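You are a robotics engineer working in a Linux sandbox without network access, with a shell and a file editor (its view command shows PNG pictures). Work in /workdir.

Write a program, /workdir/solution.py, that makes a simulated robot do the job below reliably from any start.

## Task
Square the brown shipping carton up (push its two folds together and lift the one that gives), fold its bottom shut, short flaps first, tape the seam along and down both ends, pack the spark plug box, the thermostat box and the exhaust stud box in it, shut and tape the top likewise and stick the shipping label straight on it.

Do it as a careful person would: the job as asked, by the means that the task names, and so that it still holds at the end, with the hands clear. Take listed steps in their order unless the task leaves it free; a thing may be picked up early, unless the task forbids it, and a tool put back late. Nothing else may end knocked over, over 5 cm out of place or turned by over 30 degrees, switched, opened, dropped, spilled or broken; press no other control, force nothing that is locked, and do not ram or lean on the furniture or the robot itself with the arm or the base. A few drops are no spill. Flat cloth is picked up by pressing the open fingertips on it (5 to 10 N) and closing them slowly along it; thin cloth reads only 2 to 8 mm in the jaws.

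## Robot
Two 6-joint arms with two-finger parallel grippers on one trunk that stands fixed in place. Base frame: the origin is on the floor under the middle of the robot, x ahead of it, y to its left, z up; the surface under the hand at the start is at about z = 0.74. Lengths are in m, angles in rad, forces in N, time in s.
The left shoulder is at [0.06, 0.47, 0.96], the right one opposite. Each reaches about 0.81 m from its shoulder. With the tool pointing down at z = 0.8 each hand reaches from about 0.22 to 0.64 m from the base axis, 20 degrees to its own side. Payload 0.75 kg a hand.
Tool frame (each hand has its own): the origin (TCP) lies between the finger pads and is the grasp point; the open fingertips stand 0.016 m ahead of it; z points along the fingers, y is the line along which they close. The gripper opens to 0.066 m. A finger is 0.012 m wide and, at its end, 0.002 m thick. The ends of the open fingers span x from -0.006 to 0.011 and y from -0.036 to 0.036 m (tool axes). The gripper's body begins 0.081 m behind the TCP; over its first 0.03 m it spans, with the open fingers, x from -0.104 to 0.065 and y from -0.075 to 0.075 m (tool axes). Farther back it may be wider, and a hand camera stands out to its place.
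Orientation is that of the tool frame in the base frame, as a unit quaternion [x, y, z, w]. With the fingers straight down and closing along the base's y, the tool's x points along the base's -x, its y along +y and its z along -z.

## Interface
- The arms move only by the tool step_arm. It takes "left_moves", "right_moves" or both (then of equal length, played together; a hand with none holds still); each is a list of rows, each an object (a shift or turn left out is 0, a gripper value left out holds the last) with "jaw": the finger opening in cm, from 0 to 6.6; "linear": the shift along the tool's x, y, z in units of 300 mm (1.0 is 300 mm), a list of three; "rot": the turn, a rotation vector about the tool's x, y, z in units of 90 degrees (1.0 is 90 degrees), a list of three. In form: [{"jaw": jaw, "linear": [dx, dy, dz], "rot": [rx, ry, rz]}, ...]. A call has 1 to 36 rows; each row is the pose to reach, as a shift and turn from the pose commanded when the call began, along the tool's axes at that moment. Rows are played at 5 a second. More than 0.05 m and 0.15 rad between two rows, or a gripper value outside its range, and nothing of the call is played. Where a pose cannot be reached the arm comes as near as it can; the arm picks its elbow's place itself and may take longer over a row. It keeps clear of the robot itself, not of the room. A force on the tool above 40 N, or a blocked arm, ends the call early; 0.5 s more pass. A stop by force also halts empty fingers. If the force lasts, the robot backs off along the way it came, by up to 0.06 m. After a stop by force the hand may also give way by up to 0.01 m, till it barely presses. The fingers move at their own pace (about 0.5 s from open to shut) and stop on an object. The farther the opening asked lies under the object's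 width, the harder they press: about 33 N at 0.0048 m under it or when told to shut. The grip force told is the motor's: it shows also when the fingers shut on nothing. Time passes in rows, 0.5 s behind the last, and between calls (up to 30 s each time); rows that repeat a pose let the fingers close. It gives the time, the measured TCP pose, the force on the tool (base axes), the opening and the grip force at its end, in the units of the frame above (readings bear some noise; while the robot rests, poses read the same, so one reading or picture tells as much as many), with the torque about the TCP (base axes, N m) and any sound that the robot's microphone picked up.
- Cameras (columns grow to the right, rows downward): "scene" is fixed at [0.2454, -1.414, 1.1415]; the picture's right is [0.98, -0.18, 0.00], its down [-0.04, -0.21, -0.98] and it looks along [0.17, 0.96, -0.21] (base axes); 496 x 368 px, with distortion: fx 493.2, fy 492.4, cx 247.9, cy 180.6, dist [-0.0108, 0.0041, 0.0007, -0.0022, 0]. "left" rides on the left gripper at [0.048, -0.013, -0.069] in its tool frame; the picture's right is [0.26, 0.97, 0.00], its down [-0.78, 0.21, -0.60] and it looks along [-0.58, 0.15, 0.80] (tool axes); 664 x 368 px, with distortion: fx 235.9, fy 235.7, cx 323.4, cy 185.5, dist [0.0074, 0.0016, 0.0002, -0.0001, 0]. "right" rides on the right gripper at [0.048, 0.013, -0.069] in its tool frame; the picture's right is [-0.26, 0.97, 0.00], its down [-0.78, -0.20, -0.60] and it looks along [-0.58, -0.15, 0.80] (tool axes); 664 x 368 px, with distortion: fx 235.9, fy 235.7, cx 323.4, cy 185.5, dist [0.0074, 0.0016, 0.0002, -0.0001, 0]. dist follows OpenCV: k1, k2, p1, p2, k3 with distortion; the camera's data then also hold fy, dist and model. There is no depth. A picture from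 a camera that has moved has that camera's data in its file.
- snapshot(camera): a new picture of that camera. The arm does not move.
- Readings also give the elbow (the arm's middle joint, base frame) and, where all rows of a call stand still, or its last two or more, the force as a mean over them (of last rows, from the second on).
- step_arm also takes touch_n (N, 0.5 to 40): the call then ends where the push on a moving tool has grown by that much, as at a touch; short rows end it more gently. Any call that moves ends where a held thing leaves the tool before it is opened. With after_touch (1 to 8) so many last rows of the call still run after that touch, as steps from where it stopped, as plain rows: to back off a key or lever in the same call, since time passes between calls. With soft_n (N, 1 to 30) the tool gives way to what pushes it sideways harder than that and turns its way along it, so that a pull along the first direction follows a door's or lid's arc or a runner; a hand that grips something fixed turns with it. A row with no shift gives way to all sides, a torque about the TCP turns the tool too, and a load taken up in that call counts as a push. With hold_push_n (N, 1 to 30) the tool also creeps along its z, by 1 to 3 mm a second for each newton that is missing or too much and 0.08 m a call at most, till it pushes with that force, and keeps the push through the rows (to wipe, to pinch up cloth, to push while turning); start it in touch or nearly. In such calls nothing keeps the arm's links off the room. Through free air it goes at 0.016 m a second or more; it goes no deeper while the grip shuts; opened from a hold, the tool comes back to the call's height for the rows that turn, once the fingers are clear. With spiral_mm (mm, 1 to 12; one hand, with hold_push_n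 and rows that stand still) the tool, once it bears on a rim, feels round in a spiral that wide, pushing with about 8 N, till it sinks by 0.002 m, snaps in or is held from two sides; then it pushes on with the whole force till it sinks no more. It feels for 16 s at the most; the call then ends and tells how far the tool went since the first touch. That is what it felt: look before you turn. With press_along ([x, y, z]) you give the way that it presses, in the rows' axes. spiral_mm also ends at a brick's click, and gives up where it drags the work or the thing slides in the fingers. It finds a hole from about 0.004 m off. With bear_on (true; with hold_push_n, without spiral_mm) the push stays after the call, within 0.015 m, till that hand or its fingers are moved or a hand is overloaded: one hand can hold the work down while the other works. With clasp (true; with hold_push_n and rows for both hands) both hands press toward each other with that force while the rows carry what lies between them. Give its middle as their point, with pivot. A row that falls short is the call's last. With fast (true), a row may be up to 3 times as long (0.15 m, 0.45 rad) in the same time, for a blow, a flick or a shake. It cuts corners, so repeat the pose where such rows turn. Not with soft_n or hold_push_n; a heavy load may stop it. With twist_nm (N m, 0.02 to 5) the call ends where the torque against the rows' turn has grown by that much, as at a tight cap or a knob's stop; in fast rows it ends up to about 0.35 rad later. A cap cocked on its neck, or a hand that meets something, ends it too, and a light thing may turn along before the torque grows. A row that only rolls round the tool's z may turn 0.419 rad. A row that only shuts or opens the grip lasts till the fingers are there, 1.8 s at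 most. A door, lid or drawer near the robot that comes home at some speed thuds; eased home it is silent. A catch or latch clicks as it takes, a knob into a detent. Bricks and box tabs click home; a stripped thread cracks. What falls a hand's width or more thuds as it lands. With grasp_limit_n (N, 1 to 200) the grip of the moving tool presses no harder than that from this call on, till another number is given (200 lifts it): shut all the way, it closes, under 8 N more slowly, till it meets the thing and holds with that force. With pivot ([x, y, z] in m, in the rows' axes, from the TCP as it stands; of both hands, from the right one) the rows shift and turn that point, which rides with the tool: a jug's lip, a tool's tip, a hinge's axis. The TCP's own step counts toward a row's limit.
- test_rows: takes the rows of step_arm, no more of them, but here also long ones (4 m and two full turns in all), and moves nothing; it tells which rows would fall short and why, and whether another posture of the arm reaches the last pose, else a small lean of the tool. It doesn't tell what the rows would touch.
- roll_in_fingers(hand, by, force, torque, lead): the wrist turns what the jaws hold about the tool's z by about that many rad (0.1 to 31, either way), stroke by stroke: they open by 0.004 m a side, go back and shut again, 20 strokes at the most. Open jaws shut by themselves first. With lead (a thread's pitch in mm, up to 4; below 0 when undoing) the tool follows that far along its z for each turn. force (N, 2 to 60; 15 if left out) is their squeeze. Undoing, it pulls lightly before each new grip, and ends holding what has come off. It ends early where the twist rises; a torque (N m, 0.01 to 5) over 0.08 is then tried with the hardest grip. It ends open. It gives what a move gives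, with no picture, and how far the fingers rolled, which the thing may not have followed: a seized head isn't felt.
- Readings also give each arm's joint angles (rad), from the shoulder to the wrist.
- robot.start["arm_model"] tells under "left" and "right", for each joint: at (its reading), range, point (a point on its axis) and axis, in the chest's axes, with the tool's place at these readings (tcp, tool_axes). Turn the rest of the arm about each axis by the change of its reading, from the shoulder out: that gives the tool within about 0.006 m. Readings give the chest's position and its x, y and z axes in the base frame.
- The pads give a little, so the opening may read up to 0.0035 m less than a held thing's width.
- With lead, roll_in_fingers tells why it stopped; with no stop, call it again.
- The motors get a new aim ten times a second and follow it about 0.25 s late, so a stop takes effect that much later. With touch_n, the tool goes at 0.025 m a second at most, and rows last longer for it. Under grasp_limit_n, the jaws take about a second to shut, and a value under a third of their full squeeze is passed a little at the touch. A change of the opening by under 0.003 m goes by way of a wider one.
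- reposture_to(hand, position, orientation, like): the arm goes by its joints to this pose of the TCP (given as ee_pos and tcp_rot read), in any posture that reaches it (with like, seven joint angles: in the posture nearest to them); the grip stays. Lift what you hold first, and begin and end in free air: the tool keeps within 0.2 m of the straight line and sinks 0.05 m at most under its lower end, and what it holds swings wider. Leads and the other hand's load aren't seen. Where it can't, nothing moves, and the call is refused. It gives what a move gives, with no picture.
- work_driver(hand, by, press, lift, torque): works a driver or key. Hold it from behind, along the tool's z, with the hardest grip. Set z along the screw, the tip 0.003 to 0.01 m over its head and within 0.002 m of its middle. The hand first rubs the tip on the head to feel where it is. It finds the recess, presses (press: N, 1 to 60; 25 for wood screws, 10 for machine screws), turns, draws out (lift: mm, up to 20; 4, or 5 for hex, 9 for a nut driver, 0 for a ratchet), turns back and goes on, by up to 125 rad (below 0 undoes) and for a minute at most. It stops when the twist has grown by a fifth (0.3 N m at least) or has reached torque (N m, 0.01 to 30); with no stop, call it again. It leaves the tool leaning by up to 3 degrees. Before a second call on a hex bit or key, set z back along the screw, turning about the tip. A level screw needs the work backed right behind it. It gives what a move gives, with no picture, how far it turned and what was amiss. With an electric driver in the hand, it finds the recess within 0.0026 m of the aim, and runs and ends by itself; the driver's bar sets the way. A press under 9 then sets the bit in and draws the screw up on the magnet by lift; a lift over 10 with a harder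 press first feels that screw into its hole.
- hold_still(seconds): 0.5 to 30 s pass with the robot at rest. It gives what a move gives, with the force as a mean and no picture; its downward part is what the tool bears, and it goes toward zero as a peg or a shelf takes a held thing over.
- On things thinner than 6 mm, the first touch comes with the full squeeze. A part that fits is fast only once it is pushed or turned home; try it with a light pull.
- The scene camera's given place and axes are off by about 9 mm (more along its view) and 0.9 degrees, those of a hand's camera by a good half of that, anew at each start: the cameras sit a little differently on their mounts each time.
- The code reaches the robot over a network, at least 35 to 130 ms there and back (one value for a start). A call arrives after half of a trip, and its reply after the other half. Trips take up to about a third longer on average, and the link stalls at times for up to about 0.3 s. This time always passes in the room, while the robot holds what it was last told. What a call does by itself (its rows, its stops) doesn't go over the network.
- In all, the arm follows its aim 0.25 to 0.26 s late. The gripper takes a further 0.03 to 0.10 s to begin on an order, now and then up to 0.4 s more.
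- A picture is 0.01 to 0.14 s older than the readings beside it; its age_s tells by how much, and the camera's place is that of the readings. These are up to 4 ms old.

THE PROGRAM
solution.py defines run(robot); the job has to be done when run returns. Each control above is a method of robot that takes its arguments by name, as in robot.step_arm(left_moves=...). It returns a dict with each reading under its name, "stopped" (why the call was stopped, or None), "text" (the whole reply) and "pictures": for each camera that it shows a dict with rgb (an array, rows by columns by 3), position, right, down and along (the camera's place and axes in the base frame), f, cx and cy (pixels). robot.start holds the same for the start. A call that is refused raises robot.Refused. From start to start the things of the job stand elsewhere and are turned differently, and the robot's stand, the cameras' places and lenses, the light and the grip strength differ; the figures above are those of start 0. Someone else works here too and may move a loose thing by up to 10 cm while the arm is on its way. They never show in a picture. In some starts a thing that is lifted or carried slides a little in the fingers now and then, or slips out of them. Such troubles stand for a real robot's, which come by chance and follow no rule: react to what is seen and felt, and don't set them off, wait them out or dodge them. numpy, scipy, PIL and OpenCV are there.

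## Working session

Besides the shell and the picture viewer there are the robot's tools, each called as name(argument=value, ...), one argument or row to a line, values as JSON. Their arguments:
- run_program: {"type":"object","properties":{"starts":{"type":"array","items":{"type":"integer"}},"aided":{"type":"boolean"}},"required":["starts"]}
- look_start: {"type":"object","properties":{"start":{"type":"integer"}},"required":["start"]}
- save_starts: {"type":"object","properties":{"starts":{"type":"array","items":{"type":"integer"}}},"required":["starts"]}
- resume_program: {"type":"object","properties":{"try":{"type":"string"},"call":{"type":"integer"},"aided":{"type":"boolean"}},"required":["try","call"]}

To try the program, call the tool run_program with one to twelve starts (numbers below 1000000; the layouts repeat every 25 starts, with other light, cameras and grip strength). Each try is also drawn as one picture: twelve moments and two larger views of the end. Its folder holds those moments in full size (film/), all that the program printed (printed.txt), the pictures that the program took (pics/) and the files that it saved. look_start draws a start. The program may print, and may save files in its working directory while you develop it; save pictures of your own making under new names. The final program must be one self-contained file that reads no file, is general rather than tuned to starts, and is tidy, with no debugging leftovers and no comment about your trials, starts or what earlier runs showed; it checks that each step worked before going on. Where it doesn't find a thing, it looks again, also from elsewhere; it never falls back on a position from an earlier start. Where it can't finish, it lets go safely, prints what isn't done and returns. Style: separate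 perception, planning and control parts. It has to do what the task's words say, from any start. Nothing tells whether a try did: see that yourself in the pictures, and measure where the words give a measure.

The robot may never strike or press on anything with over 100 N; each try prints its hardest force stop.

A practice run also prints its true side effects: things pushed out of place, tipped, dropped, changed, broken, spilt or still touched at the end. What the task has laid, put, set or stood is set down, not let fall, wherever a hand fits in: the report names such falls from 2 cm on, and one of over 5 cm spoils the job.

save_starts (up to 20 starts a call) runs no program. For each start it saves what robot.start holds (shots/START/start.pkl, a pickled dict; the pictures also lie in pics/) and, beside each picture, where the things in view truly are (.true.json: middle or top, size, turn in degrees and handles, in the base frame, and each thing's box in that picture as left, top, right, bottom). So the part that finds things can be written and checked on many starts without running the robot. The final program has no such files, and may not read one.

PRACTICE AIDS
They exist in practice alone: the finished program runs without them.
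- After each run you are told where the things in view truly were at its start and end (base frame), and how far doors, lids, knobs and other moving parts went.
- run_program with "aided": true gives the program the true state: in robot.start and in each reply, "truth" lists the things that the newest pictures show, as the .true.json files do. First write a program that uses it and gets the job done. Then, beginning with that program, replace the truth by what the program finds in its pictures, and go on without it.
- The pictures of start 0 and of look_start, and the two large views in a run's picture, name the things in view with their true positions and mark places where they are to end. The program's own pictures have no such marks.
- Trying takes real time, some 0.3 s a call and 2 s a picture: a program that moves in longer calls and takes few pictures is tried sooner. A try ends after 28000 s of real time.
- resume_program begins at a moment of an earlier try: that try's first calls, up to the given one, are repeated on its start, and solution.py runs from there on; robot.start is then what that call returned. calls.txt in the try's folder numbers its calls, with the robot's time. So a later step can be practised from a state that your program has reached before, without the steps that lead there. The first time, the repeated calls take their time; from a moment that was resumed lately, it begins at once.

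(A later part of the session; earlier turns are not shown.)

```bash
cd /workdir; cat src/k_moves.py
```

```text
# =============================================================================
# Planning: manoeuvres
# =============================================================================

SHUT = 0.002
SPRUNG_BACK = 72 * DEG


def between(x, xs, *columns):
    """Each column's value at x."""
    return [np.interp(x, xs, column) for column in columns]


class Manoeuvre:
    """The plan of one step. ways holds each working arm's key poses and jaws its opening; cartons lists the
    shapes that the carton takes meanwhile."""
    cartons = ()

    def __init__(self, ways, jaws):
        self.ways, self.jaws = ways, jaws

    @cached_property
    def postures(self):
        """For each arm, its ease and the wrist's bend."""
        return {arm: arm.chain.best_bend(way) for arm, way in self.ways.items()}

    @cached_property
    def volume(self):
        """The room that hands and carton take."""
        hands = [hand_spheres(self.jaws[arm]).at(pose).rows for arm, way in self.ways.items() for pose in way]
        rows = np.vstack(hands + [panel.spheres.rows for carton in self.cartons for panel in carton.panels()])
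        return Spheres(rows)

    def merit(self, fixtures, at_least=-1.0):
        """1 or more if it is within easy reach and well clear of the fixtures; below 0 it is cramped."""
        ease = min(ease for ease, _ in self.postures.values()) / (10 * DEG)
        return ease if ease <= at_least else min(ease, (self.volume.gaps(fixtures).min() - 0.008) / 0.015)


class Shove:
    """A push on an edge of the flat carton, along an azimuth of its frame. Off the middle it also turns the carton."""
    GYRATION = 0.11

    def __init__(self, azimuth, aside, distance):
        self.azimuth, self.distance = azimuth, distance
        along, across, half = direction(azimuth), direction(azimuth + np.pi / 2), vec(FLAT_HALF, LONG_CREASE + FLAP, 0)
        offset = aside * (abs(across @ half) - 0.047) + 1e-6
        self.point = offset * across - along * half
        self.pivot, self.lever = -self.GYRATION ** 2 / offset * across, offset + self.GYRATION ** 2 / offset
        self.result = self.motion(1)

    def motion(self, share):
        return Pose(self.pivot, rot_z(-share * self.distance / self.lever)) @ Pose(-self.pivot)


class Sliding(Manoeuvre):
    """Two fingertips that brush the table give the flat carton a Shove."""

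    def __init__(self, arm, flat, shove, dip, roll):
        self.arm, self.flat, self.shove, self.R = arm, flat, shove, pointing(shove.azimuth, dip, roll)
        self.goal = flat @ shove.result
        self.ways = {arm: [self.push(0, 0.018) + 0.07 * EZ, self.push(0, 0.018), self.push(1), self.push(1, 0.02) + 0.05 * EZ]}
        self.jaws = {arm: JAW_OPEN}

    def push(self, share, gap=0.005):
        point = self.shove.point - gap * direction(self.shove.azimuth) - 0.001 * EZ
        return self.flat @ self.shove.motion(share) @ tips_at(point, self.R)


class Shifting(Manoeuvre):
    """Both hands press lightly on the flat carton's folds and slide it between them."""
    last = 1

    def __init__(self, arms, flat, goal, dips):
        self.flat, self.goal, self.dips = flat, goal, dict(zip(arms, vec(*dips) * DEG))
        self.ways = {arm: [self.clasp(arm, 0, 0.015) + 0.07 * EZ, self.clasp(arm, 0, 0.012), self.clasp(arm, 0.5),
                           self.clasp(arm, 1), self.clasp(arm, 1, 0.02)] for arm in arms}
        self.jaws = dict.fromkeys(arms, JAW_OPEN)

    def clasp(self, arm, stage, gap=0.0):
        R = pointing(np.pi * (arm.name == "right"), self.dips[arm])
        return self.flat.toward(self.goal, stage) @ tips_at(vec(-arm.chain.side * (FLAT_HALF + 0.005 + gap), 0, -0.001), R)


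def lying_carton(flat, skew):
    """The carton opened to this angle from where it lay flat."""
    return Carton(flat @ Pose((WIDTH / 2 * (np.cos(skew) - 1), 0, BOARD + WIDTH / 2 * np.sin(skew)), rot_x(np.pi / 2)), skew)


class Squaring(Manoeuvre):
    """The left fingers stop the flat carton's low fold. One right finger pushes the raised fold against them and
    lifts it; then the other bears on the top and bends the carton past square, so that it stays open."""
    SPAN = 0.055
    LIFTING_TIP, BEARING_TIP, STOPPING_TIP = vec(0.004, -SPAN / 2, 0.016), vec(0.004, SPAN / 2 + 0.001, 0.016), vec(-0.001, 0, 0.016)

    def __init__(self, arms, flat):
        self.flat = flat
        left, right = arms
        self.ways = {left: [self.stop(0.012, 0.06), self.stop(0.012, 0.004), self.stop(0.002, 0.006, 94 * DEG)],
                     right: [self.push(0.014, 0.07), self.push(0, 0.008), *(self.lift(a * DEG) for a in (20, 45, 75, 94)),
                             *(self.bend(stage) for stage in range(6))]}
        self.ways[left].append(self.ways[left][-1] @ Pose(-0.1 * EZ))
        self.jaws = {left: 0.06, right: self.SPAN}
        self.cartons = [lying_carton(flat, angle * DEG) for angle in (2, 90, 130)]

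    @staticmethod
    def result(flat):
        return lying_carton(flat @ Pose(0.025 * EX), SPRUNG_BACK)

    def stop(self, gap, height, opened=0.0):
        R = pointing(0, np.interp(opened / DEG, (6, 45, 100), (67, 47, 41)) * DEG)
        return self.flat @ Pose(vec(-FLAT_HALF - gap, 0, height) - R @ self.STOPPING_TIP, R)

    def right_hand(self, point, dip, tip):
        R = pointing(np.pi, dip, np.pi / 2)
        return self.flat @ Pose(point - R @ tip, R)

    def push(self, gap, height):
        return self.right_hand(vec(FLAT_HALF + gap, 0, height), 69 * DEG, self.LIFTING_TIP)

    @staticmethod
    def fold(opened):
        return vec(FLAT_HALF - WIDTH + WIDTH * np.cos(opened), 0, BOARD + WIDTH * np.sin(opened))

    def lift(self, opened, squeeze=0.025, lean=0.0):
        x, z, dip = between(opened / DEG, (6, 30, 60, 90), (-squeeze, -0.008, -0.003, 0),
                            (-0.001, -0.003, -0.006, -0.006), (69, 63, 55, 55))
        return self.right_hand(self.fold(opened) + (x, 0, z), dip * DEG + lean, self.LIFTING_TIP)

    def bend(self, stage):
        opened, shift, press, dip = between(stage, range(6), (94, 110, 130, 110, 90, 70), (0, 0, 0.02, 0.02, 0.02, 0.02),
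                                            (0.015, 0.015, 0.008, 0.004, 0.002, 0), (92, 100, 100, 100, 92, 92))
        return self.right_hand(self.fold(opened * DEG) + (shift - self.SPAN, 0, BOARD - press), dip * DEG, self.BEARING_TIP)


class Standing(Manoeuvre):
    """A hand pinches the lying carton's upper flap, at a slant to its edge, and stands the carton on end."""

    def __init__(self, arm, carton, station, slant, camera_up):
        self.arm, self.carton, self.goal = arm, carton, station
        side = arm.chain.side
        R = axes((-side * np.sin(slant), 0, -np.cos(slant)), x=side * (-1 if camera_up else 1) * EX)
        self.pinch = tips_at(vec(0.02 * side, -BOARD / 2, FLAP - 0.03), R)
        astride = tips_at(carton.flap(2)(self.pinch(FINGERTIP)) - 0.005 * EZ, self.hold(0).R)
        self.ways = {arm: [astride @ Pose(-0.06 * EZ) - 0.02 * EZ, astride, *(self.hold(share) for share in np.linspace(0, 1, 6)),
                           self.hold(1) @ Pose(-0.06 * EZ)]}
        self.jaws = {arm: 0.055}
        self.cartons = [self.carton_at(share) for share in (0.3, 0.6, 1)]

    def carton_at(self, share):
        return self.carton.moved(self.carton.pose.toward(self.goal, share)).resting(0.012 * min(1, 2 * share))

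    def hold(self, share):
        return self.carton_at(share).flap(2, 0, -26 * DEG * max(0, 1 - 3 * share)) @ self.pinch


class ShortFolding(Manoeuvre):
    """Each hand pushes the short flap on its side far enough in that it stays; this also squares the carton."""
    OVERBEND = 158 * DEG

    def __init__(self, arms, carton):
        self.carton = carton
        self.ways = {arm: [self.push(arm, 0, 0.035) + 0.04 * EZ, self.push(arm, 0, 0.012), self.push(arm, np.pi / 2),
                           self.push(arm, self.OVERBEND)] for arm in arms}
        self.jaws, self.cartons = dict.fromkeys(arms, SHUT), [carton]

    def push(self, arm, angle, gap=0.0):
        squared = (np.pi / 2 - self.carton.skew) * np.clip(angle / (70 * DEG), 0, 1)
        carton = Carton(self.carton.pose @ Pose(R=rot_z(-squared / 4)), self.carton.skew + squared)
        out, dip = between(angle / DEG, (0, 45, 90, 130, 150), (0.055, 0.055, 0.04, 0.036, 0.034), (45, 57, 70, 85, 85))
        k = end_wall(arm)
        R = pointing(heading(carton.wall(k).R[:, 1]), dip * DEG, -arm.chain.side * np.pi / 2)
        return tips_at(carton.flap(k, 0, angle)((0, -BOARD - 0.002 - gap, out)), R)


def end_wall(arm):
    return 3 if arm.name == "left" else 1


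def long_wall(arm):
    return 2 if arm.name == "left" else 0


class LongFolding(Manoeuvre):
    """The left hand folds the far long flap down and the right hand the near one."""

    def __init__(self, arms, carton):
        self.carton = carton
        self.start = min(-16 * DEG, carton.flaps[0, ::2].min() - 8 * DEG)
        self.ways = {arm: [self.push(arm, self.start) + 0.06 * EZ, *(self.push(arm, a) for a in (self.start, 0, 100 * DEG))]
                     for arm in arms}
        self.jaws, self.cartons = dict(zip(arms, (SHUT, JAW_OPEN))), [carton]

    def push(self, arm, angle):
        out, turn = between(angle / DEG, (-60, -45, 0, 70), (0.09, 0.075, 0.058, 0.058), (22, 22, 22, 10))
        yaw = self.carton.pose.yaw
        R = pointing(yaw - turn * DEG, 40 * DEG, -np.pi / 2) if arm.name == "left" else pointing(yaw + np.pi / 2, 60 * DEG)
        return tips_at(self.carton.flap(long_wall(arm), 0, angle)((0, -BOARD - 0.005, out)), R)


class Splaying(Manoeuvre):
    """Both hands bend the long flaps outward, to make room for the hand that packs."""
    OVERBEND, REST = -100 * DEG, -52 * DEG

    def __init__(self, arms, carton):
        self.carton = carton
        self.ways = {arm: [self.push(arm, 0, 0.025) + 0.05 * EZ, self.push(arm, 0, 0.025), self.push(arm, self.OVERBEND)]
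                     for arm in arms}
        self.jaws, self.cartons = dict.fromkeys(arms, SHUT), [carton.folded(0, self.OVERBEND)]

    def push(self, arm, angle, gap=0.0):
        R = pointing(self.carton.pose.yaw + np.pi * (arm.name == "right"), 55 * DEG)
        return tips_at(self.carton.flap(long_wall(arm), 0, angle)((0, 0.002 + gap, 0.06)), R)


class Clasping(Manoeuvre):
    """Both hands press their open fingertips on the carton's ends and take it through some poses."""

    def __init__(self, arms, carton, poses, tilts, rolls, height):
        self.carton, self.poses, self.tilts, self.height = carton, poses, vec(*tilts) * DEG, height
        self.rolls, self.last = dict(zip(arms, vec(*rolls) * DEG)), len(poses) - 1
        self.ways = {arm: [self.clasp(arm, 0, 0.05) + 0.04 * EZ, *(self.clasp(arm, stage) for stage in range(len(poses))),
                           self.clasp(arm, self.last, 0.03)] for arm in arms}
        self.jaws, self.cartons = dict.fromkeys(arms, 0.06), [carton.moved(pose) for pose in poses]

    def clasp(self, arm, stage, gap=0.0):
        k = min(int(stage), self.last - 1)
        wall = self.carton.moved(self.poses[k].toward(self.poses[k + 1], stage - k)).wall(end_wall(arm))
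        tilt = np.interp(stage, range(len(self.tilts)), self.tilts)
        R = wall.R @ axes(EY, x=-EZ) @ rot_z(self.rolls[arm]) @ rot_y(tilt)
        return tips_at(wall((0, -BOARD - gap - 0.004 * abs(np.sin(tilt)), self.height)), R)


def carrying(arms, carton, station):
    goal = Pose((*station.p[:2], carton.pose.p[2] + 0.003), station.R)
    return Clasping(arms, carton, [carton.pose, goal], (35, 35), (-10, 20), -0.005)


def turning_over(arms, carton, station):
    aloft = on_table(min(station.p[0], 0.38), -0.06, -np.pi / 2, 0.2)
    poses = [carton.pose, *(aloft @ Pose(R=rot_x(-angle * DEG)) for angle in (0, 60, 120, 180)),
             *(station @ Pose(height * EZ, rot_x(np.pi)) for height in (0.09, 0.052))]
    return Clasping(arms, carton, poses, (30, 25, 8, -8, -25, -35, -35), (-20, 20), -0.015)


class Taping(Manoeuvre):
    """The right hand rolls the gun up the carton's right end, along the seam and down the left end, and leans it
    back onto its blade. The left hand holds the flaps down ahead of the roller, then steadies the carton's edge.
    The roller's stations give its place along the carton and above its top, in mm, and the gun's lean in degrees."""
    GRIP = tips_at(vec(-0.172, 0.035, -0.023), pointing(0, 57 * DEG))
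    READY, START = (160, -45, 16), (133, -60, 16)
    UP_AND_OVER = [(100, -50, 13), (100, -3, 13), (105, 12, 15), (100, 18, 15), (90, 14, 15), (85, -5, 15), (10, -6, 15)]
    ALONG = [(-40, -6, 28), (-90, -6, 50)]
    OVER_THE_EDGE = [(-115, -6, 57), (-126, 0, 60), (-116, -6, 63), (-106, -12, 65)]
    TAIL = 58
    CUT = [(-106, -46, 58), (-106, -50, 50), (-106, -53, 42)]
    AWAY = [(-160, -50, 42), (-160, 40, 28)]

    def __init__(self, arms, carton, grip=GRIP):
        self.top, self.grip = carton.top, grip
        left, right = arms
        stations = [self.READY, self.START, *self.UP_AND_OVER[1::2], *self.ALONG, (-106, -45, 66), *self.AWAY]
        self.ways = {left: [self.hold_flaps(0.075), self.hold_flaps(0)], right: [self.roller(*s) for s in stations]}
        self.jaws, self.cartons = {left: JAW_OPEN, right: 0.022}, [carton]
        self.steadying = Manoeuvre({left: [self.steady(0.02), self.steady(0)]}, {left: SHUT})

    def roller(self, x, z, lean):
        return self.top @ Pose(vec(x, 0, z) / 1000, axes(-EY, x=-EZ) @ rot_z(lean * DEG)) @ self.grip

    def hold_flaps(self, height):
        R = pointing(0, 42 * DEG)
        return self.top @ Pose(vec(-0.06, 0, height) - R @ vec(0.011, 0, 0.016), R)

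    def steady(self, height):
        return self.top @ tips_at(vec(-0.07, 0.062, height), pointing(-45 * DEG, 30 * DEG, np.pi))


class Peeling(Manoeuvre):
    """A hand pinches the label's free end from above and below and draws it off the feeder."""

    def __init__(self, arm, label, askew, roll):
        self.arm, self.askew, self.roll = arm, askew, roll
        R = pointing(askew, 14 * DEG, roll)
        self.hold = tips_at(-0.035 * EX, R)
        way = [self.hold - 0.045 * direction(askew, 10 * DEG)] + [self.hold + vec(x, 0, z) for x, z in (
            (0, 0), (-0.01, 0.003), (-0.04, 0.01), (-0.085, 0.02), (-0.105, 0.05))]
        self.ways, self.jaws = {arm: [label @ pose for pose in way]}, {arm: 0.03}


class Labelling(Manoeuvre):
    """One hand lays the label on a top flap, free end first; the other presses that end on and wipes it down."""

    def __init__(self, peeling, wiper, carton, flap, turn, dip, roll):
        self.peeling, self.wiper, self.wiping = peeling, wiper, pointing(np.pi, dip, roll)
        self.choice = flap, turn, dip, roll
        self.spot = carton.top @ Pose(0.039 * flap * EY, rot_z(turn))
        self.ways = {peeling.arm: [self.lay(-0.022, 0.085), self.lay(-0.035, 0.008), self.lay(-0.13, 0.04)],
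                     wiper: [self.wipe(0.11, 0.08), self.wipe(0.035, 0), self.wipe(-0.044, 0)]}
        self.jaws = {peeling.arm: 0.0, wiper: 0.045}

    def lay(self, x, height):
        return self.spot @ tips_at(vec(x, 0, height), pointing(self.peeling.askew, 21 * DEG, self.peeling.roll))

    def wipe(self, x, height):
        return self.spot @ tips_at(vec(x, 0, height + 0.003), self.wiping)
```

```bash
cd /workdir; cat src/m_ctrl.py src/n_look.py
```

```text
# =============================================================================
# Control
# =============================================================================

ROW_TIME, ROWS_A_CALL = 0.2, 36
FAST, BRISK, SLOW, CREEP = 0.2, 0.12, 0.06, 0.025
TURN_RADIUS, LEAST_BEND = 0.3, 0.07


class Blocked(Failure):
    """A move was stopped or fell short."""


class Arm:
    """One arm's aim and the command that leads its soft, sticking joints there."""

    def __init__(self, name, start):
        self.name = name
        self.chain = Chain(name, start)
        self.read(start)
        self.jaw = JAW_OPEN
        self.load, self.held_width = Spheres(), None
        self.lead = np.array([[-2.5, -50, -7, -3, -3.5, -2], [2.5, 11, 7, 3, 3.5, 2]]) * 1e-3
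        self.sent = self.read_pose
        self.aim_where_it_is()

    def read(self, reply):
        self.reading = six(reply[self.name + "_joint angles"])
        self.read_pose = Pose(reply[self.name + "_ee_pos"], Rotation.from_quat(reply[self.name + "_tcp_rot"]).as_matrix())
        self.force = np.array(reply[self.name + "_wrist_force"])
        self.opening = reply[self.name + "_gripper_width"]

    def aim_where_it_is(self):
        self.queued = self.sent
        self.goal = self.reading.copy()
        self.sense = np.zeros(6)

    @property
    def pose(self):
        return self.chain.tool(self.reading + self.chain.errors[:6])

    @property
    def joints(self):
        return self.goal + self.chain.errors[:6]

    @property
    def aim(self):
        return self.chain.tool(self.joints)

    @property
    def lag(self):
        return self.aim.p - self.pose.p

    @property
    def has_lost_hold(self):
        return self.held_width is not None and self.opening < self.held_width / 2

    def row(self, pose, jaw):
        step = self.sent.inverse() @ pose
        return {"jaw": round(100 * jaw, 3), "linear": (step.p / 0.3).tolist(), "rot": (rot_vector(step.R) / (90 * DEG)).tolist()}

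    def _lead_scale(self):
        """Lifting the shoulder takes the more lead the farther out the wrist is."""
        scale = np.ones((2, 6))
        scale[0, 1] = np.hypot(*(self.chain.links(self.goal)[1] - self.chain.shoulder)[:2])
        return scale

    def command(self, joints):
        """Take these joint angles as the aim; gives the pose to command for them."""
        goal = joints - self.chain.errors[:6]
        self.sense = np.clip(self.sense + (goal - self.goal) / 0.0012, -1, 1)
        self.goal = goal
        back, forth = self.lead * self._lead_scale()
        return self.chain.tool(goal + back + (forth - back) * (self.sense + 1) / 2) - self.chain.errors[12:]

    def learn(self, gain):
        """After a move in free air, adapt the leads to how far the joints have stayed behind."""
        behind, scale = np.clip(self.goal - self.reading, -0.03, 0.03), self._lead_scale()
        for j in np.flatnonzero(np.abs(self.sense) > 0.9):
            way = int(self.sense[j] > 0)
            self.lead[way, j] += gain * behind[j] / scale[way, j]
            if j > 2:
                self.lead[1 - way, j] += 0.7 * gain * behind[j]

    @property
    def bend(self):
        return np.sign(self.joints[4])

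    def track(self, path):
        """A path as a function from its share to joint angles. It is a Route, a Pose to reach in a straight line,
        a list of such Poses, or a function from the share to a Pose, which is joined from the present aim."""
        if isinstance(path, Route):
            return path
        if isinstance(path, (Pose, list)):
            path = polyline([self.aim] + (path if isinstance(path, list) else [path]))
        bend, offset = self.bend, self.aim.p - path(0).p
        return lambda share: self.reach(path(share) + (1 - share) * offset, bend)

    def reach(self, pose, bend):
        joints = self.chain.solve(pose, bend)
        if joints is None:
            raise Failure(f"the {self.name} arm cannot reach {np.round(pose.p, 3)}")
        return joints

    def ready_for(self, poses, bend=None):
        """Joint angles for the first pose, in a posture from which the further ones can follow."""
        if not bend or self.chain.ease(poses, bend) == -np.inf:
            ease, bend = self.chain.best_bend(poses, self.bend)
            if ease == -np.inf:
                raise Failure(f"the {self.name} arm cannot work at {np.round(poses[0].p, 3)}")
        return self.reach(poses[0], bend)


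class Controller:
    """Plays paths of true tool poses on the robot and takes its pictures."""

    def __init__(self, robot):
        self.robot = robot
        self.left, self.right = self.arms = [Arm(name, robot.start) for name in ("left", "right")]
        self.rows = []
        self.heard = ""

    def _call(self, control, **arguments):
        try:
            reply = control(**arguments)
        except self.robot.Refused as refusal:
            self.halt()
            raise Failure(str(refusal)) from None
        for arm in self.arms:
            arm.read(reply)
        self.heard += str(reply.get("heard", ""))
        return reply

    def halt(self):
        self.rows = []
        for arm in self.arms:
            arm.aim_where_it_is()

    def look(self, arm):
        self.play()
        return View(self.robot.snapshot(camera=arm.name)["pictures"][arm.name], arm.chain, arm.reading)

    def queue(self, paths, speed=BRISK, jaws=None):
        """Add rows for paths that run together, {arm: path}, easing in and out."""
        tracks = {arm: arm.track(path) for arm, path in paths.items()}
        shares = np.linspace(0, 1, 49)
        steps = np.full(48, 1e-9)
        for arm, track in tracks.items():
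            joints = np.array([track(share) for share in shares])
            if np.abs(np.diff(np.vstack([arm.joints, joints]), axis=0)).max() > 0.7:
                raise Failure(f"the {arm.name} wrist would have to flip")
            poses = [arm.chain.tool(q) for q in joints]
            steps = np.max([steps, [stride(a, b) for a, b in zip(poses, poses[1:])],
                            0.15 * np.abs(np.diff(joints, axis=0)).max(1)], 0)
        marks = np.concatenate([[0], np.cumsum(steps)])
        count = int(np.ceil(marks[-1] / (speed * ROW_TIME))) + (2 if marks[-1] > 0.012 else 0)
        pace = np.minimum(1, np.minimum(np.arange(1, count + 1) / 2, np.arange(count, 0, -1) ** 1.5 / 6))
        for arm, jaw in (jaws or {}).items():
            arm.jaw = jaw
        for share in np.interp(np.cumsum(pace) / pace.sum() * marks[-1], marks, shares):
            self._add_row({arm: self._command(arm, track(share)) for arm, track in tracks.items()})

    def _command(self, arm, joints):
        """Rows cannot take the wrist through its straight position, so it hops over that."""
        bend = joints[4] - arm.chain.errors[4]
        joints[4] += np.copysign(max(abs(bend), LEAST_BEND), bend) - bend
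        if bend * arm.goal[4] < 0:
            self._reposture(arm, joints)
        return arm.command(joints)

    def _reposture(self, arm, joints):
        self.play()
        pose = arm.sent = arm.queued = arm.command(joints)
        self._call(self.robot.reposture_to, hand=arm.name, position=pose.p.tolist(), like=np.insert(arm.goal, 2, 0).tolist(),
                   orientation=Rotation.from_matrix(pose.R).as_quat().tolist())

    def _add_row(self, commands):
        gaps = [arm.queued.gap(pose) for arm, pose in commands.items()]
        parts = 1 + int(max([max(shift / 0.049, turn / 0.148) for shift, turn in gaps], default=0))
        for k in range(parts, 0, -1):
            for arm, pose in commands.items():
                arm.queued = arm.queued.toward(pose, 1 / k)
            self.rows.append([(arm.queued, arm.jaw) for arm in self.arms])

    def play(self, **options):
        """Play the queued rows. Where the robot wrongly takes a thing to have left a hand, they go on."""
        while self.rows:
            rows = self.rows[:ROWS_A_CALL]
            moves = {arm.name + "_moves": [arm.row(*row) for row in column] for arm, column in zip(self.arms, zip(*rows))}
            reply = self._call(self.robot.step_arm, **moves, **options)
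            stop = reply["stopped"] or ""
            for arm, (pose, _) in zip(self.arms, rows[-1]):
                arm.sent = arm.read_pose if stop else pose
            slip = re.search(r"row (\d+).*left the tool", stop)
            del self.rows[:max(1, int(slip[1]) - 1) if slip else ROWS_A_CALL]
            trouble = (stop and not slip and stop or next((reply[key] for key in reply if "out of reach" in key), None)
                       or next((f"the {arm.name} hand has lost its hold" for arm in self.arms if arm.has_lost_hold), None))
            if trouble:
                self.halt()
                raise Blocked(trouble)

    def move(self, paths, speed=BRISK, jaws=None, **options):
        self.queue(paths, speed, jaws)
        self.play(**options)

    def travel(self, paths, speed=FAST, jaws=None, within=None):
        """A move through free air; with a tolerance, it is corrected until the tools are within it."""
        self.move(paths, speed, jaws)
        for _ in range(3):
            for arm in paths:
                arm.learn(0.8 if within else 0.4)
            paths = [arm for arm in paths if within and arm.pose.gap(arm.aim)[0] > within]
            if not paths:
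                break
            for arm in paths:
                behind = arm.goal - arm.reading
                arm.sense = np.where(np.abs(behind) > 0.002, np.sign(behind), arm.sense)
            self._add_row({arm: arm.command(arm.joints) for arm in paths})
            self.play()

    def press(self, paths, rounds, speed=SLOW):
        """A move against a load. The aim keeps its lead on the path, and gains as much as the tool stays behind."""
        leads = {arm: arm.aim.p - path(0).p for arm, path in paths.items()}
        self.move({arm: lambda share, arm=arm: paths[arm](share) + leads[arm] for arm in paths}, speed)
        for _ in range(rounds):
            self.move({arm: path(1) + np.clip(arm.lag, -0.025, 0.025) for arm, path in paths.items()}, CREEP)

    def grip(self, arm, jaw):
        """Set the fingers' opening, which lets go of what they hold."""
        arm.jaw, arm.load, arm.held_width = jaw, Spheres(), None
        self._add_row({})
        self._add_row({})
        self.play()

    def seize(self, arm, what, width, within, jaw):
        """Shut the fingers on a thing of this width; if they miss it, they open again to jaw."""
        self.grip(arm, 0.0)
        if abs(arm.opening - width) > within:
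            self.grip(arm, jaw)
            raise Failure(f"the fingers missed the {what}")
        arm.held_width = width


class Pilot(Controller):
    """Takes the hands from place to place, round the things of the world."""

    def __init__(self, robot, world):
        super().__init__(robot)
        self.world = world

    def go(self, ways, speed=FAST, jaws=None, within=None, bend=None):
        """Bring each arm to the first of its poses, {arm: poses}, in a posture that suits them all."""
        for arm, jaw in (jaws or {}).items():
            arm.jaw = jaw
        goals = {arm: arm.ready_for(poses, bend) for arm, poses in ways.items()}
        for stage in plan_routes(self.arms, goals, self.world.obstacles()):
            self.travel(stage, speed, within=within)

    def begin(self, ways, speed=FAST, jaws=None, within=None, bend=None):
        """Like go, with an idle arm taken out of the way."""
        self.go({**{arm: [rest_pose(arm.chain)] for arm in self.arms}, **ways}, speed, jaws, within, bend)

    def retreat(self, arms, back, up):
        """Draw the tools back along their axes and up, or as much of that as they can."""
        for share in (1, 0.6, 0.3):
            goals = {arm: arm.aim + share * (up * EZ - back * arm.aim.R[:, 2]) for arm in arms}
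            if all(arm.chain.ease([arm.aim, goal], arm.bend) > -np.inf for arm, goal in goals.items()):
                return self.move(goals)

    def touch_table(self, poses):
        """Lower the fingertips onto the table at these poses; gives how much higher than planned each met it."""
        self.travel({arm: pose + 0.014 * EZ for arm, pose in poses.items()}, BRISK, within=0.001)
        self.move({arm: pose - 0.005 * EZ for arm, pose in poses.items()}, CREEP)
        return [(arm.pose.p - pose.p)[2] for arm, pose in poses.items()]

    def clasp(self, plan, squeeze):
        """Close both hands on a thing until together they stay this far behind their aims; gives the aims' gap."""
        self.travel({arm: plan.clasp(arm, 0, 0.012) + 0.008 * EZ for arm in self.arms}, BRISK, within=0.002)
        self.queue({arm: plan.clasp(arm, 0, 0.01) for arm in self.arms}, SLOW)
        inward, gap = unit(plan.clasp(self.left, 0, 0).p - plan.clasp(self.left, 0, 0.01).p), 0.003 - squeeze / 2
        for _ in range(6):
            self.move({arm: plan.clasp(arm, 0, gap) for arm in self.arms}, CREEP)
            missing = squeeze - (self.left.lag - self.right.lag) @ inward
            if abs(missing) < 0.0025:
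                return gap
            gap -= missing / 2
        raise Failure("the carton is not between the hands")


# =============================================================================
# Looking: the hands' cameras are brought to where they see what is wanted
# =============================================================================

class Lookout:
    """Takes the pictures that keep the World up to date."""

    def __init__(self, pilot, world):
        self.pilot, self.world = pilot, world
        self.left, self.right = self.arms = pilot.arms
        self.calibration, self.in_doubt = None, False

    def look_from(self, poses):
        self.pilot.go({arm: [pose] for arm, pose in poses.items()}, jaws=dict.fromkeys(poses, JAW_OPEN))
        return [self.pilot.look(arm) for arm in poses]

    def watch(self, target, arms, distance=0.33, azimuth=None, dip=68 * DEG):
        obstacles = self.world.obstacles() + [arm_spheres(arm, arm.joints) for arm in self.arms if arm not in arms]
        return self.look_from({arm: plan_view(arm, target, distance, obstacles, azimuth, dip) for arm in arms})

    def overview(self, roll=0.0):
        """Pictures of the whole table from above, left and right by turns."""
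        return [view for y in (0.45, 0.2) for view in self.look_from(
            {arm: Pose((0.34, y * arm.chain.side - 0.07, 1.07), pointing(0, 104 * DEG, roll * arm.chain.side)) for arm in self.arms})]

    def search(self, what, find, views):
        """What a finder makes of these pictures or, failing that, of more that are taken all over the table."""
        places = [(self.left, 0.42, 0.28), (self.right, 0.45, -0.55), (self.left, 0.5, 0.05), (self.left, 0.3, 0.1),
                  (self.right, 0.5, -0.2), (self.right, 0.3, -0.2), (self.right, 0.45, 0.0)]
        found = find(views)
        while found is None and places:
            arm, x, y = places.pop(0)
            found = find(self.watch(vec(x, y, TABLE), [arm], dip=85 * DEG))
        if found is None:
            raise Failure(f"the {what} is nowhere to be seen")
        return found

    def calibrate(self):
        """Fit the arms' errors to views of the flat carton; gives the views."""
        for roll in (0.0, 0.6, -0.6):
            self.calibration = calibration = Calibration([arm.chain for arm in self.arms])
            views = self.overview(roll)
            place = find_flat_carton(views[1::2])
            if place is None:
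                continue
            calibration.places.append(place)
            for view in views[1:]:
                calibration.add(view)
            for arm in self.arms:
                target = vec(np.clip(place[0], 0.37, 0.46), max(place[1], -0.25) + 0.03 * arm.chain.side, TABLE)
                for pose in calibration_poses(arm.chain, target, 6):
                    self.pilot.begin({arm: [pose]})
                    views.append(self.pilot.look(arm))
                    calibration.add(views[-1])
                calibration.fingers.append(match_fingers([view for view in views if view.chain is arm.chain]))
            fits = calibration.solve()
            note("calibration", fits.round(2))
            good = [found.view.chain for (found, _), fit in zip(calibration.outlines, fits) if fit > 0.6]
            if min(good.count(arm.chain) for arm in self.arms) >= 4:
                return views
        raise Failure("the flat carton is not seen well enough")

    def survey(self):
        world, views = self.world, self.calibrate()
        near = self.look_from({self.left: Pose((0.36, 0.22, 1.0), pointing(-20 * DEG, 100 * DEG)),
                               self.right: Pose((0.38, -0.52, 1.0), pointing(0, 108 * DEG))})
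        views += near
        table = world.table = find_table(views)
        world.leaflet = find_leaflet(views, table)
        world.gun = self.search("tape gun", partial(find_gun, table=table), near[1:])
        world.feeder = self.search("label feeder", partial(find_feeder, table=table), views)
        for name in GOODS:
            world.goods[name] = self.search(name, partial(find_goods, name, table=table), views)
        world.carton = lying_carton(self.calibration.carton, 2 * DEG)

    def flat_carton(self, expected, views=None):
        """The pose of the flat carton, which should lie about as expected."""
        self.calibration.places.append(vec(*expected.p[:2], expected.yaw))
        self.world.carton = lying_carton(expected, 2 * DEG)
        flat = self.search("flat carton", lambda views: self.calibration.carton if self.calibration.relocate(views) else None,
                           views or self.watch(expected.p, self.arms, 0.32, dip=72 * DEG))
        self.world.carton = lying_carton(flat, 2 * DEG)
        probe("flat")
        return flat

    def carton(self, *guesses):
        """The carton as it is now. It should be like one of the guesses, or as it was."""
        guesses = [*guesses, self.world.carton]
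        self.world.carton = guesses[0]
        target = vec(*guesses[0].pose.p[:2], guesses[0].pose.p[2] - 0.02)
        for distance, dip in ((0.35, 62), (0.42, 72), (0.36, 50)):
            found = track_carton(self.watch(target, self.arms, distance, dip=dip * DEG), guesses, self.world.gun)
            if found:
                self.world.carton, self.in_doubt = found, False
                probe("carton")
                return found
        raise Failure("the carton is not recognised")

    def known_carton(self):
        return self.carton() if self.in_doubt else self.world.carton

    def confirm_carton(self, arms):
        """A last look before the hands touch the carton, in case somebody has moved it."""
        carton = self.world.carton
        silhouettes = carton_silhouettes([self.pilot.look(arm) for arm in arms], carton, self.world.gun)
        probe("confirm", [np.mean(s.misfit([panel.edges for panel in carton.panels()]) > 20).round(2) for s in silhouettes])

    def goods(self, name):
        """One of the small boxes, looked at anew from close by."""
        place = self.world.goods[name].pose.p
        arm = min(self.arms, key=lambda arm: np.linalg.norm(arm.chain.shoulder - place) - 0.1 * arm.chain.side)
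        box = self.search(name, partial(find_goods, name, table=self.world.table), self.watch(place, [arm], 0.25, dip=85 * DEG))
        self.world.goods[name] = box
        probe(name)
        return box

    def gun(self):
        views = self.watch(self.world.gun((-0.15, 0.04, 0)), [self.right], 0.3, azimuth=0.0, dip=104 * DEG)
        self.world.gun = self.search("tape gun", partial(find_gun, table=self.world.table), views)
        probe("gun")
        return self.world.gun

    def gun_in_hand(self, plan):
        """The tool's pose in the frame of the gun that it holds."""
        expected = self.right.pose @ plan.grip.inverse()
        views = self.watch(expected((-0.08, 0.04, 0)), [self.left], 0.3, azimuth=plan.top.yaw, dip=50 * DEG)
        gun = track_gun(views + [self.pilot.look(self.right)], expected)
        probe("held gun", gun, expected)
        return (gun or expected).inverse() @ self.right.pose

    def tape(self):
        """The share of the upper seam that is taped, and how far the tape runs down each end."""
        carton = self.carton()
        obstacles, yaw = self.world.obstacles(), carton.pose.yaw
        views = self.look_from({arm: plan_view(arm, carton.top((-0.1 * arm.chain.side, 0, -0.03)), 0.22, obstacles, azimuth, 60 * DEG)
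                                for arm, azimuth in zip(self.arms, (yaw, yaw + np.pi - 0.4))})
        return measure_tape(views, carton)

    def label_on_feeder(self):
        world = self.world
        views = self.watch(world.feeder(LABEL.pose.p), [self.left], 0.24, dip=75 * DEG)
        world.feeder = self.search("label feeder", partial(find_feeder, table=world.table), views)
        label = self.search("label", partial(find_label, expected=world.feeder @ LABEL.pose), views)
        probe("label", label)
        return label
```

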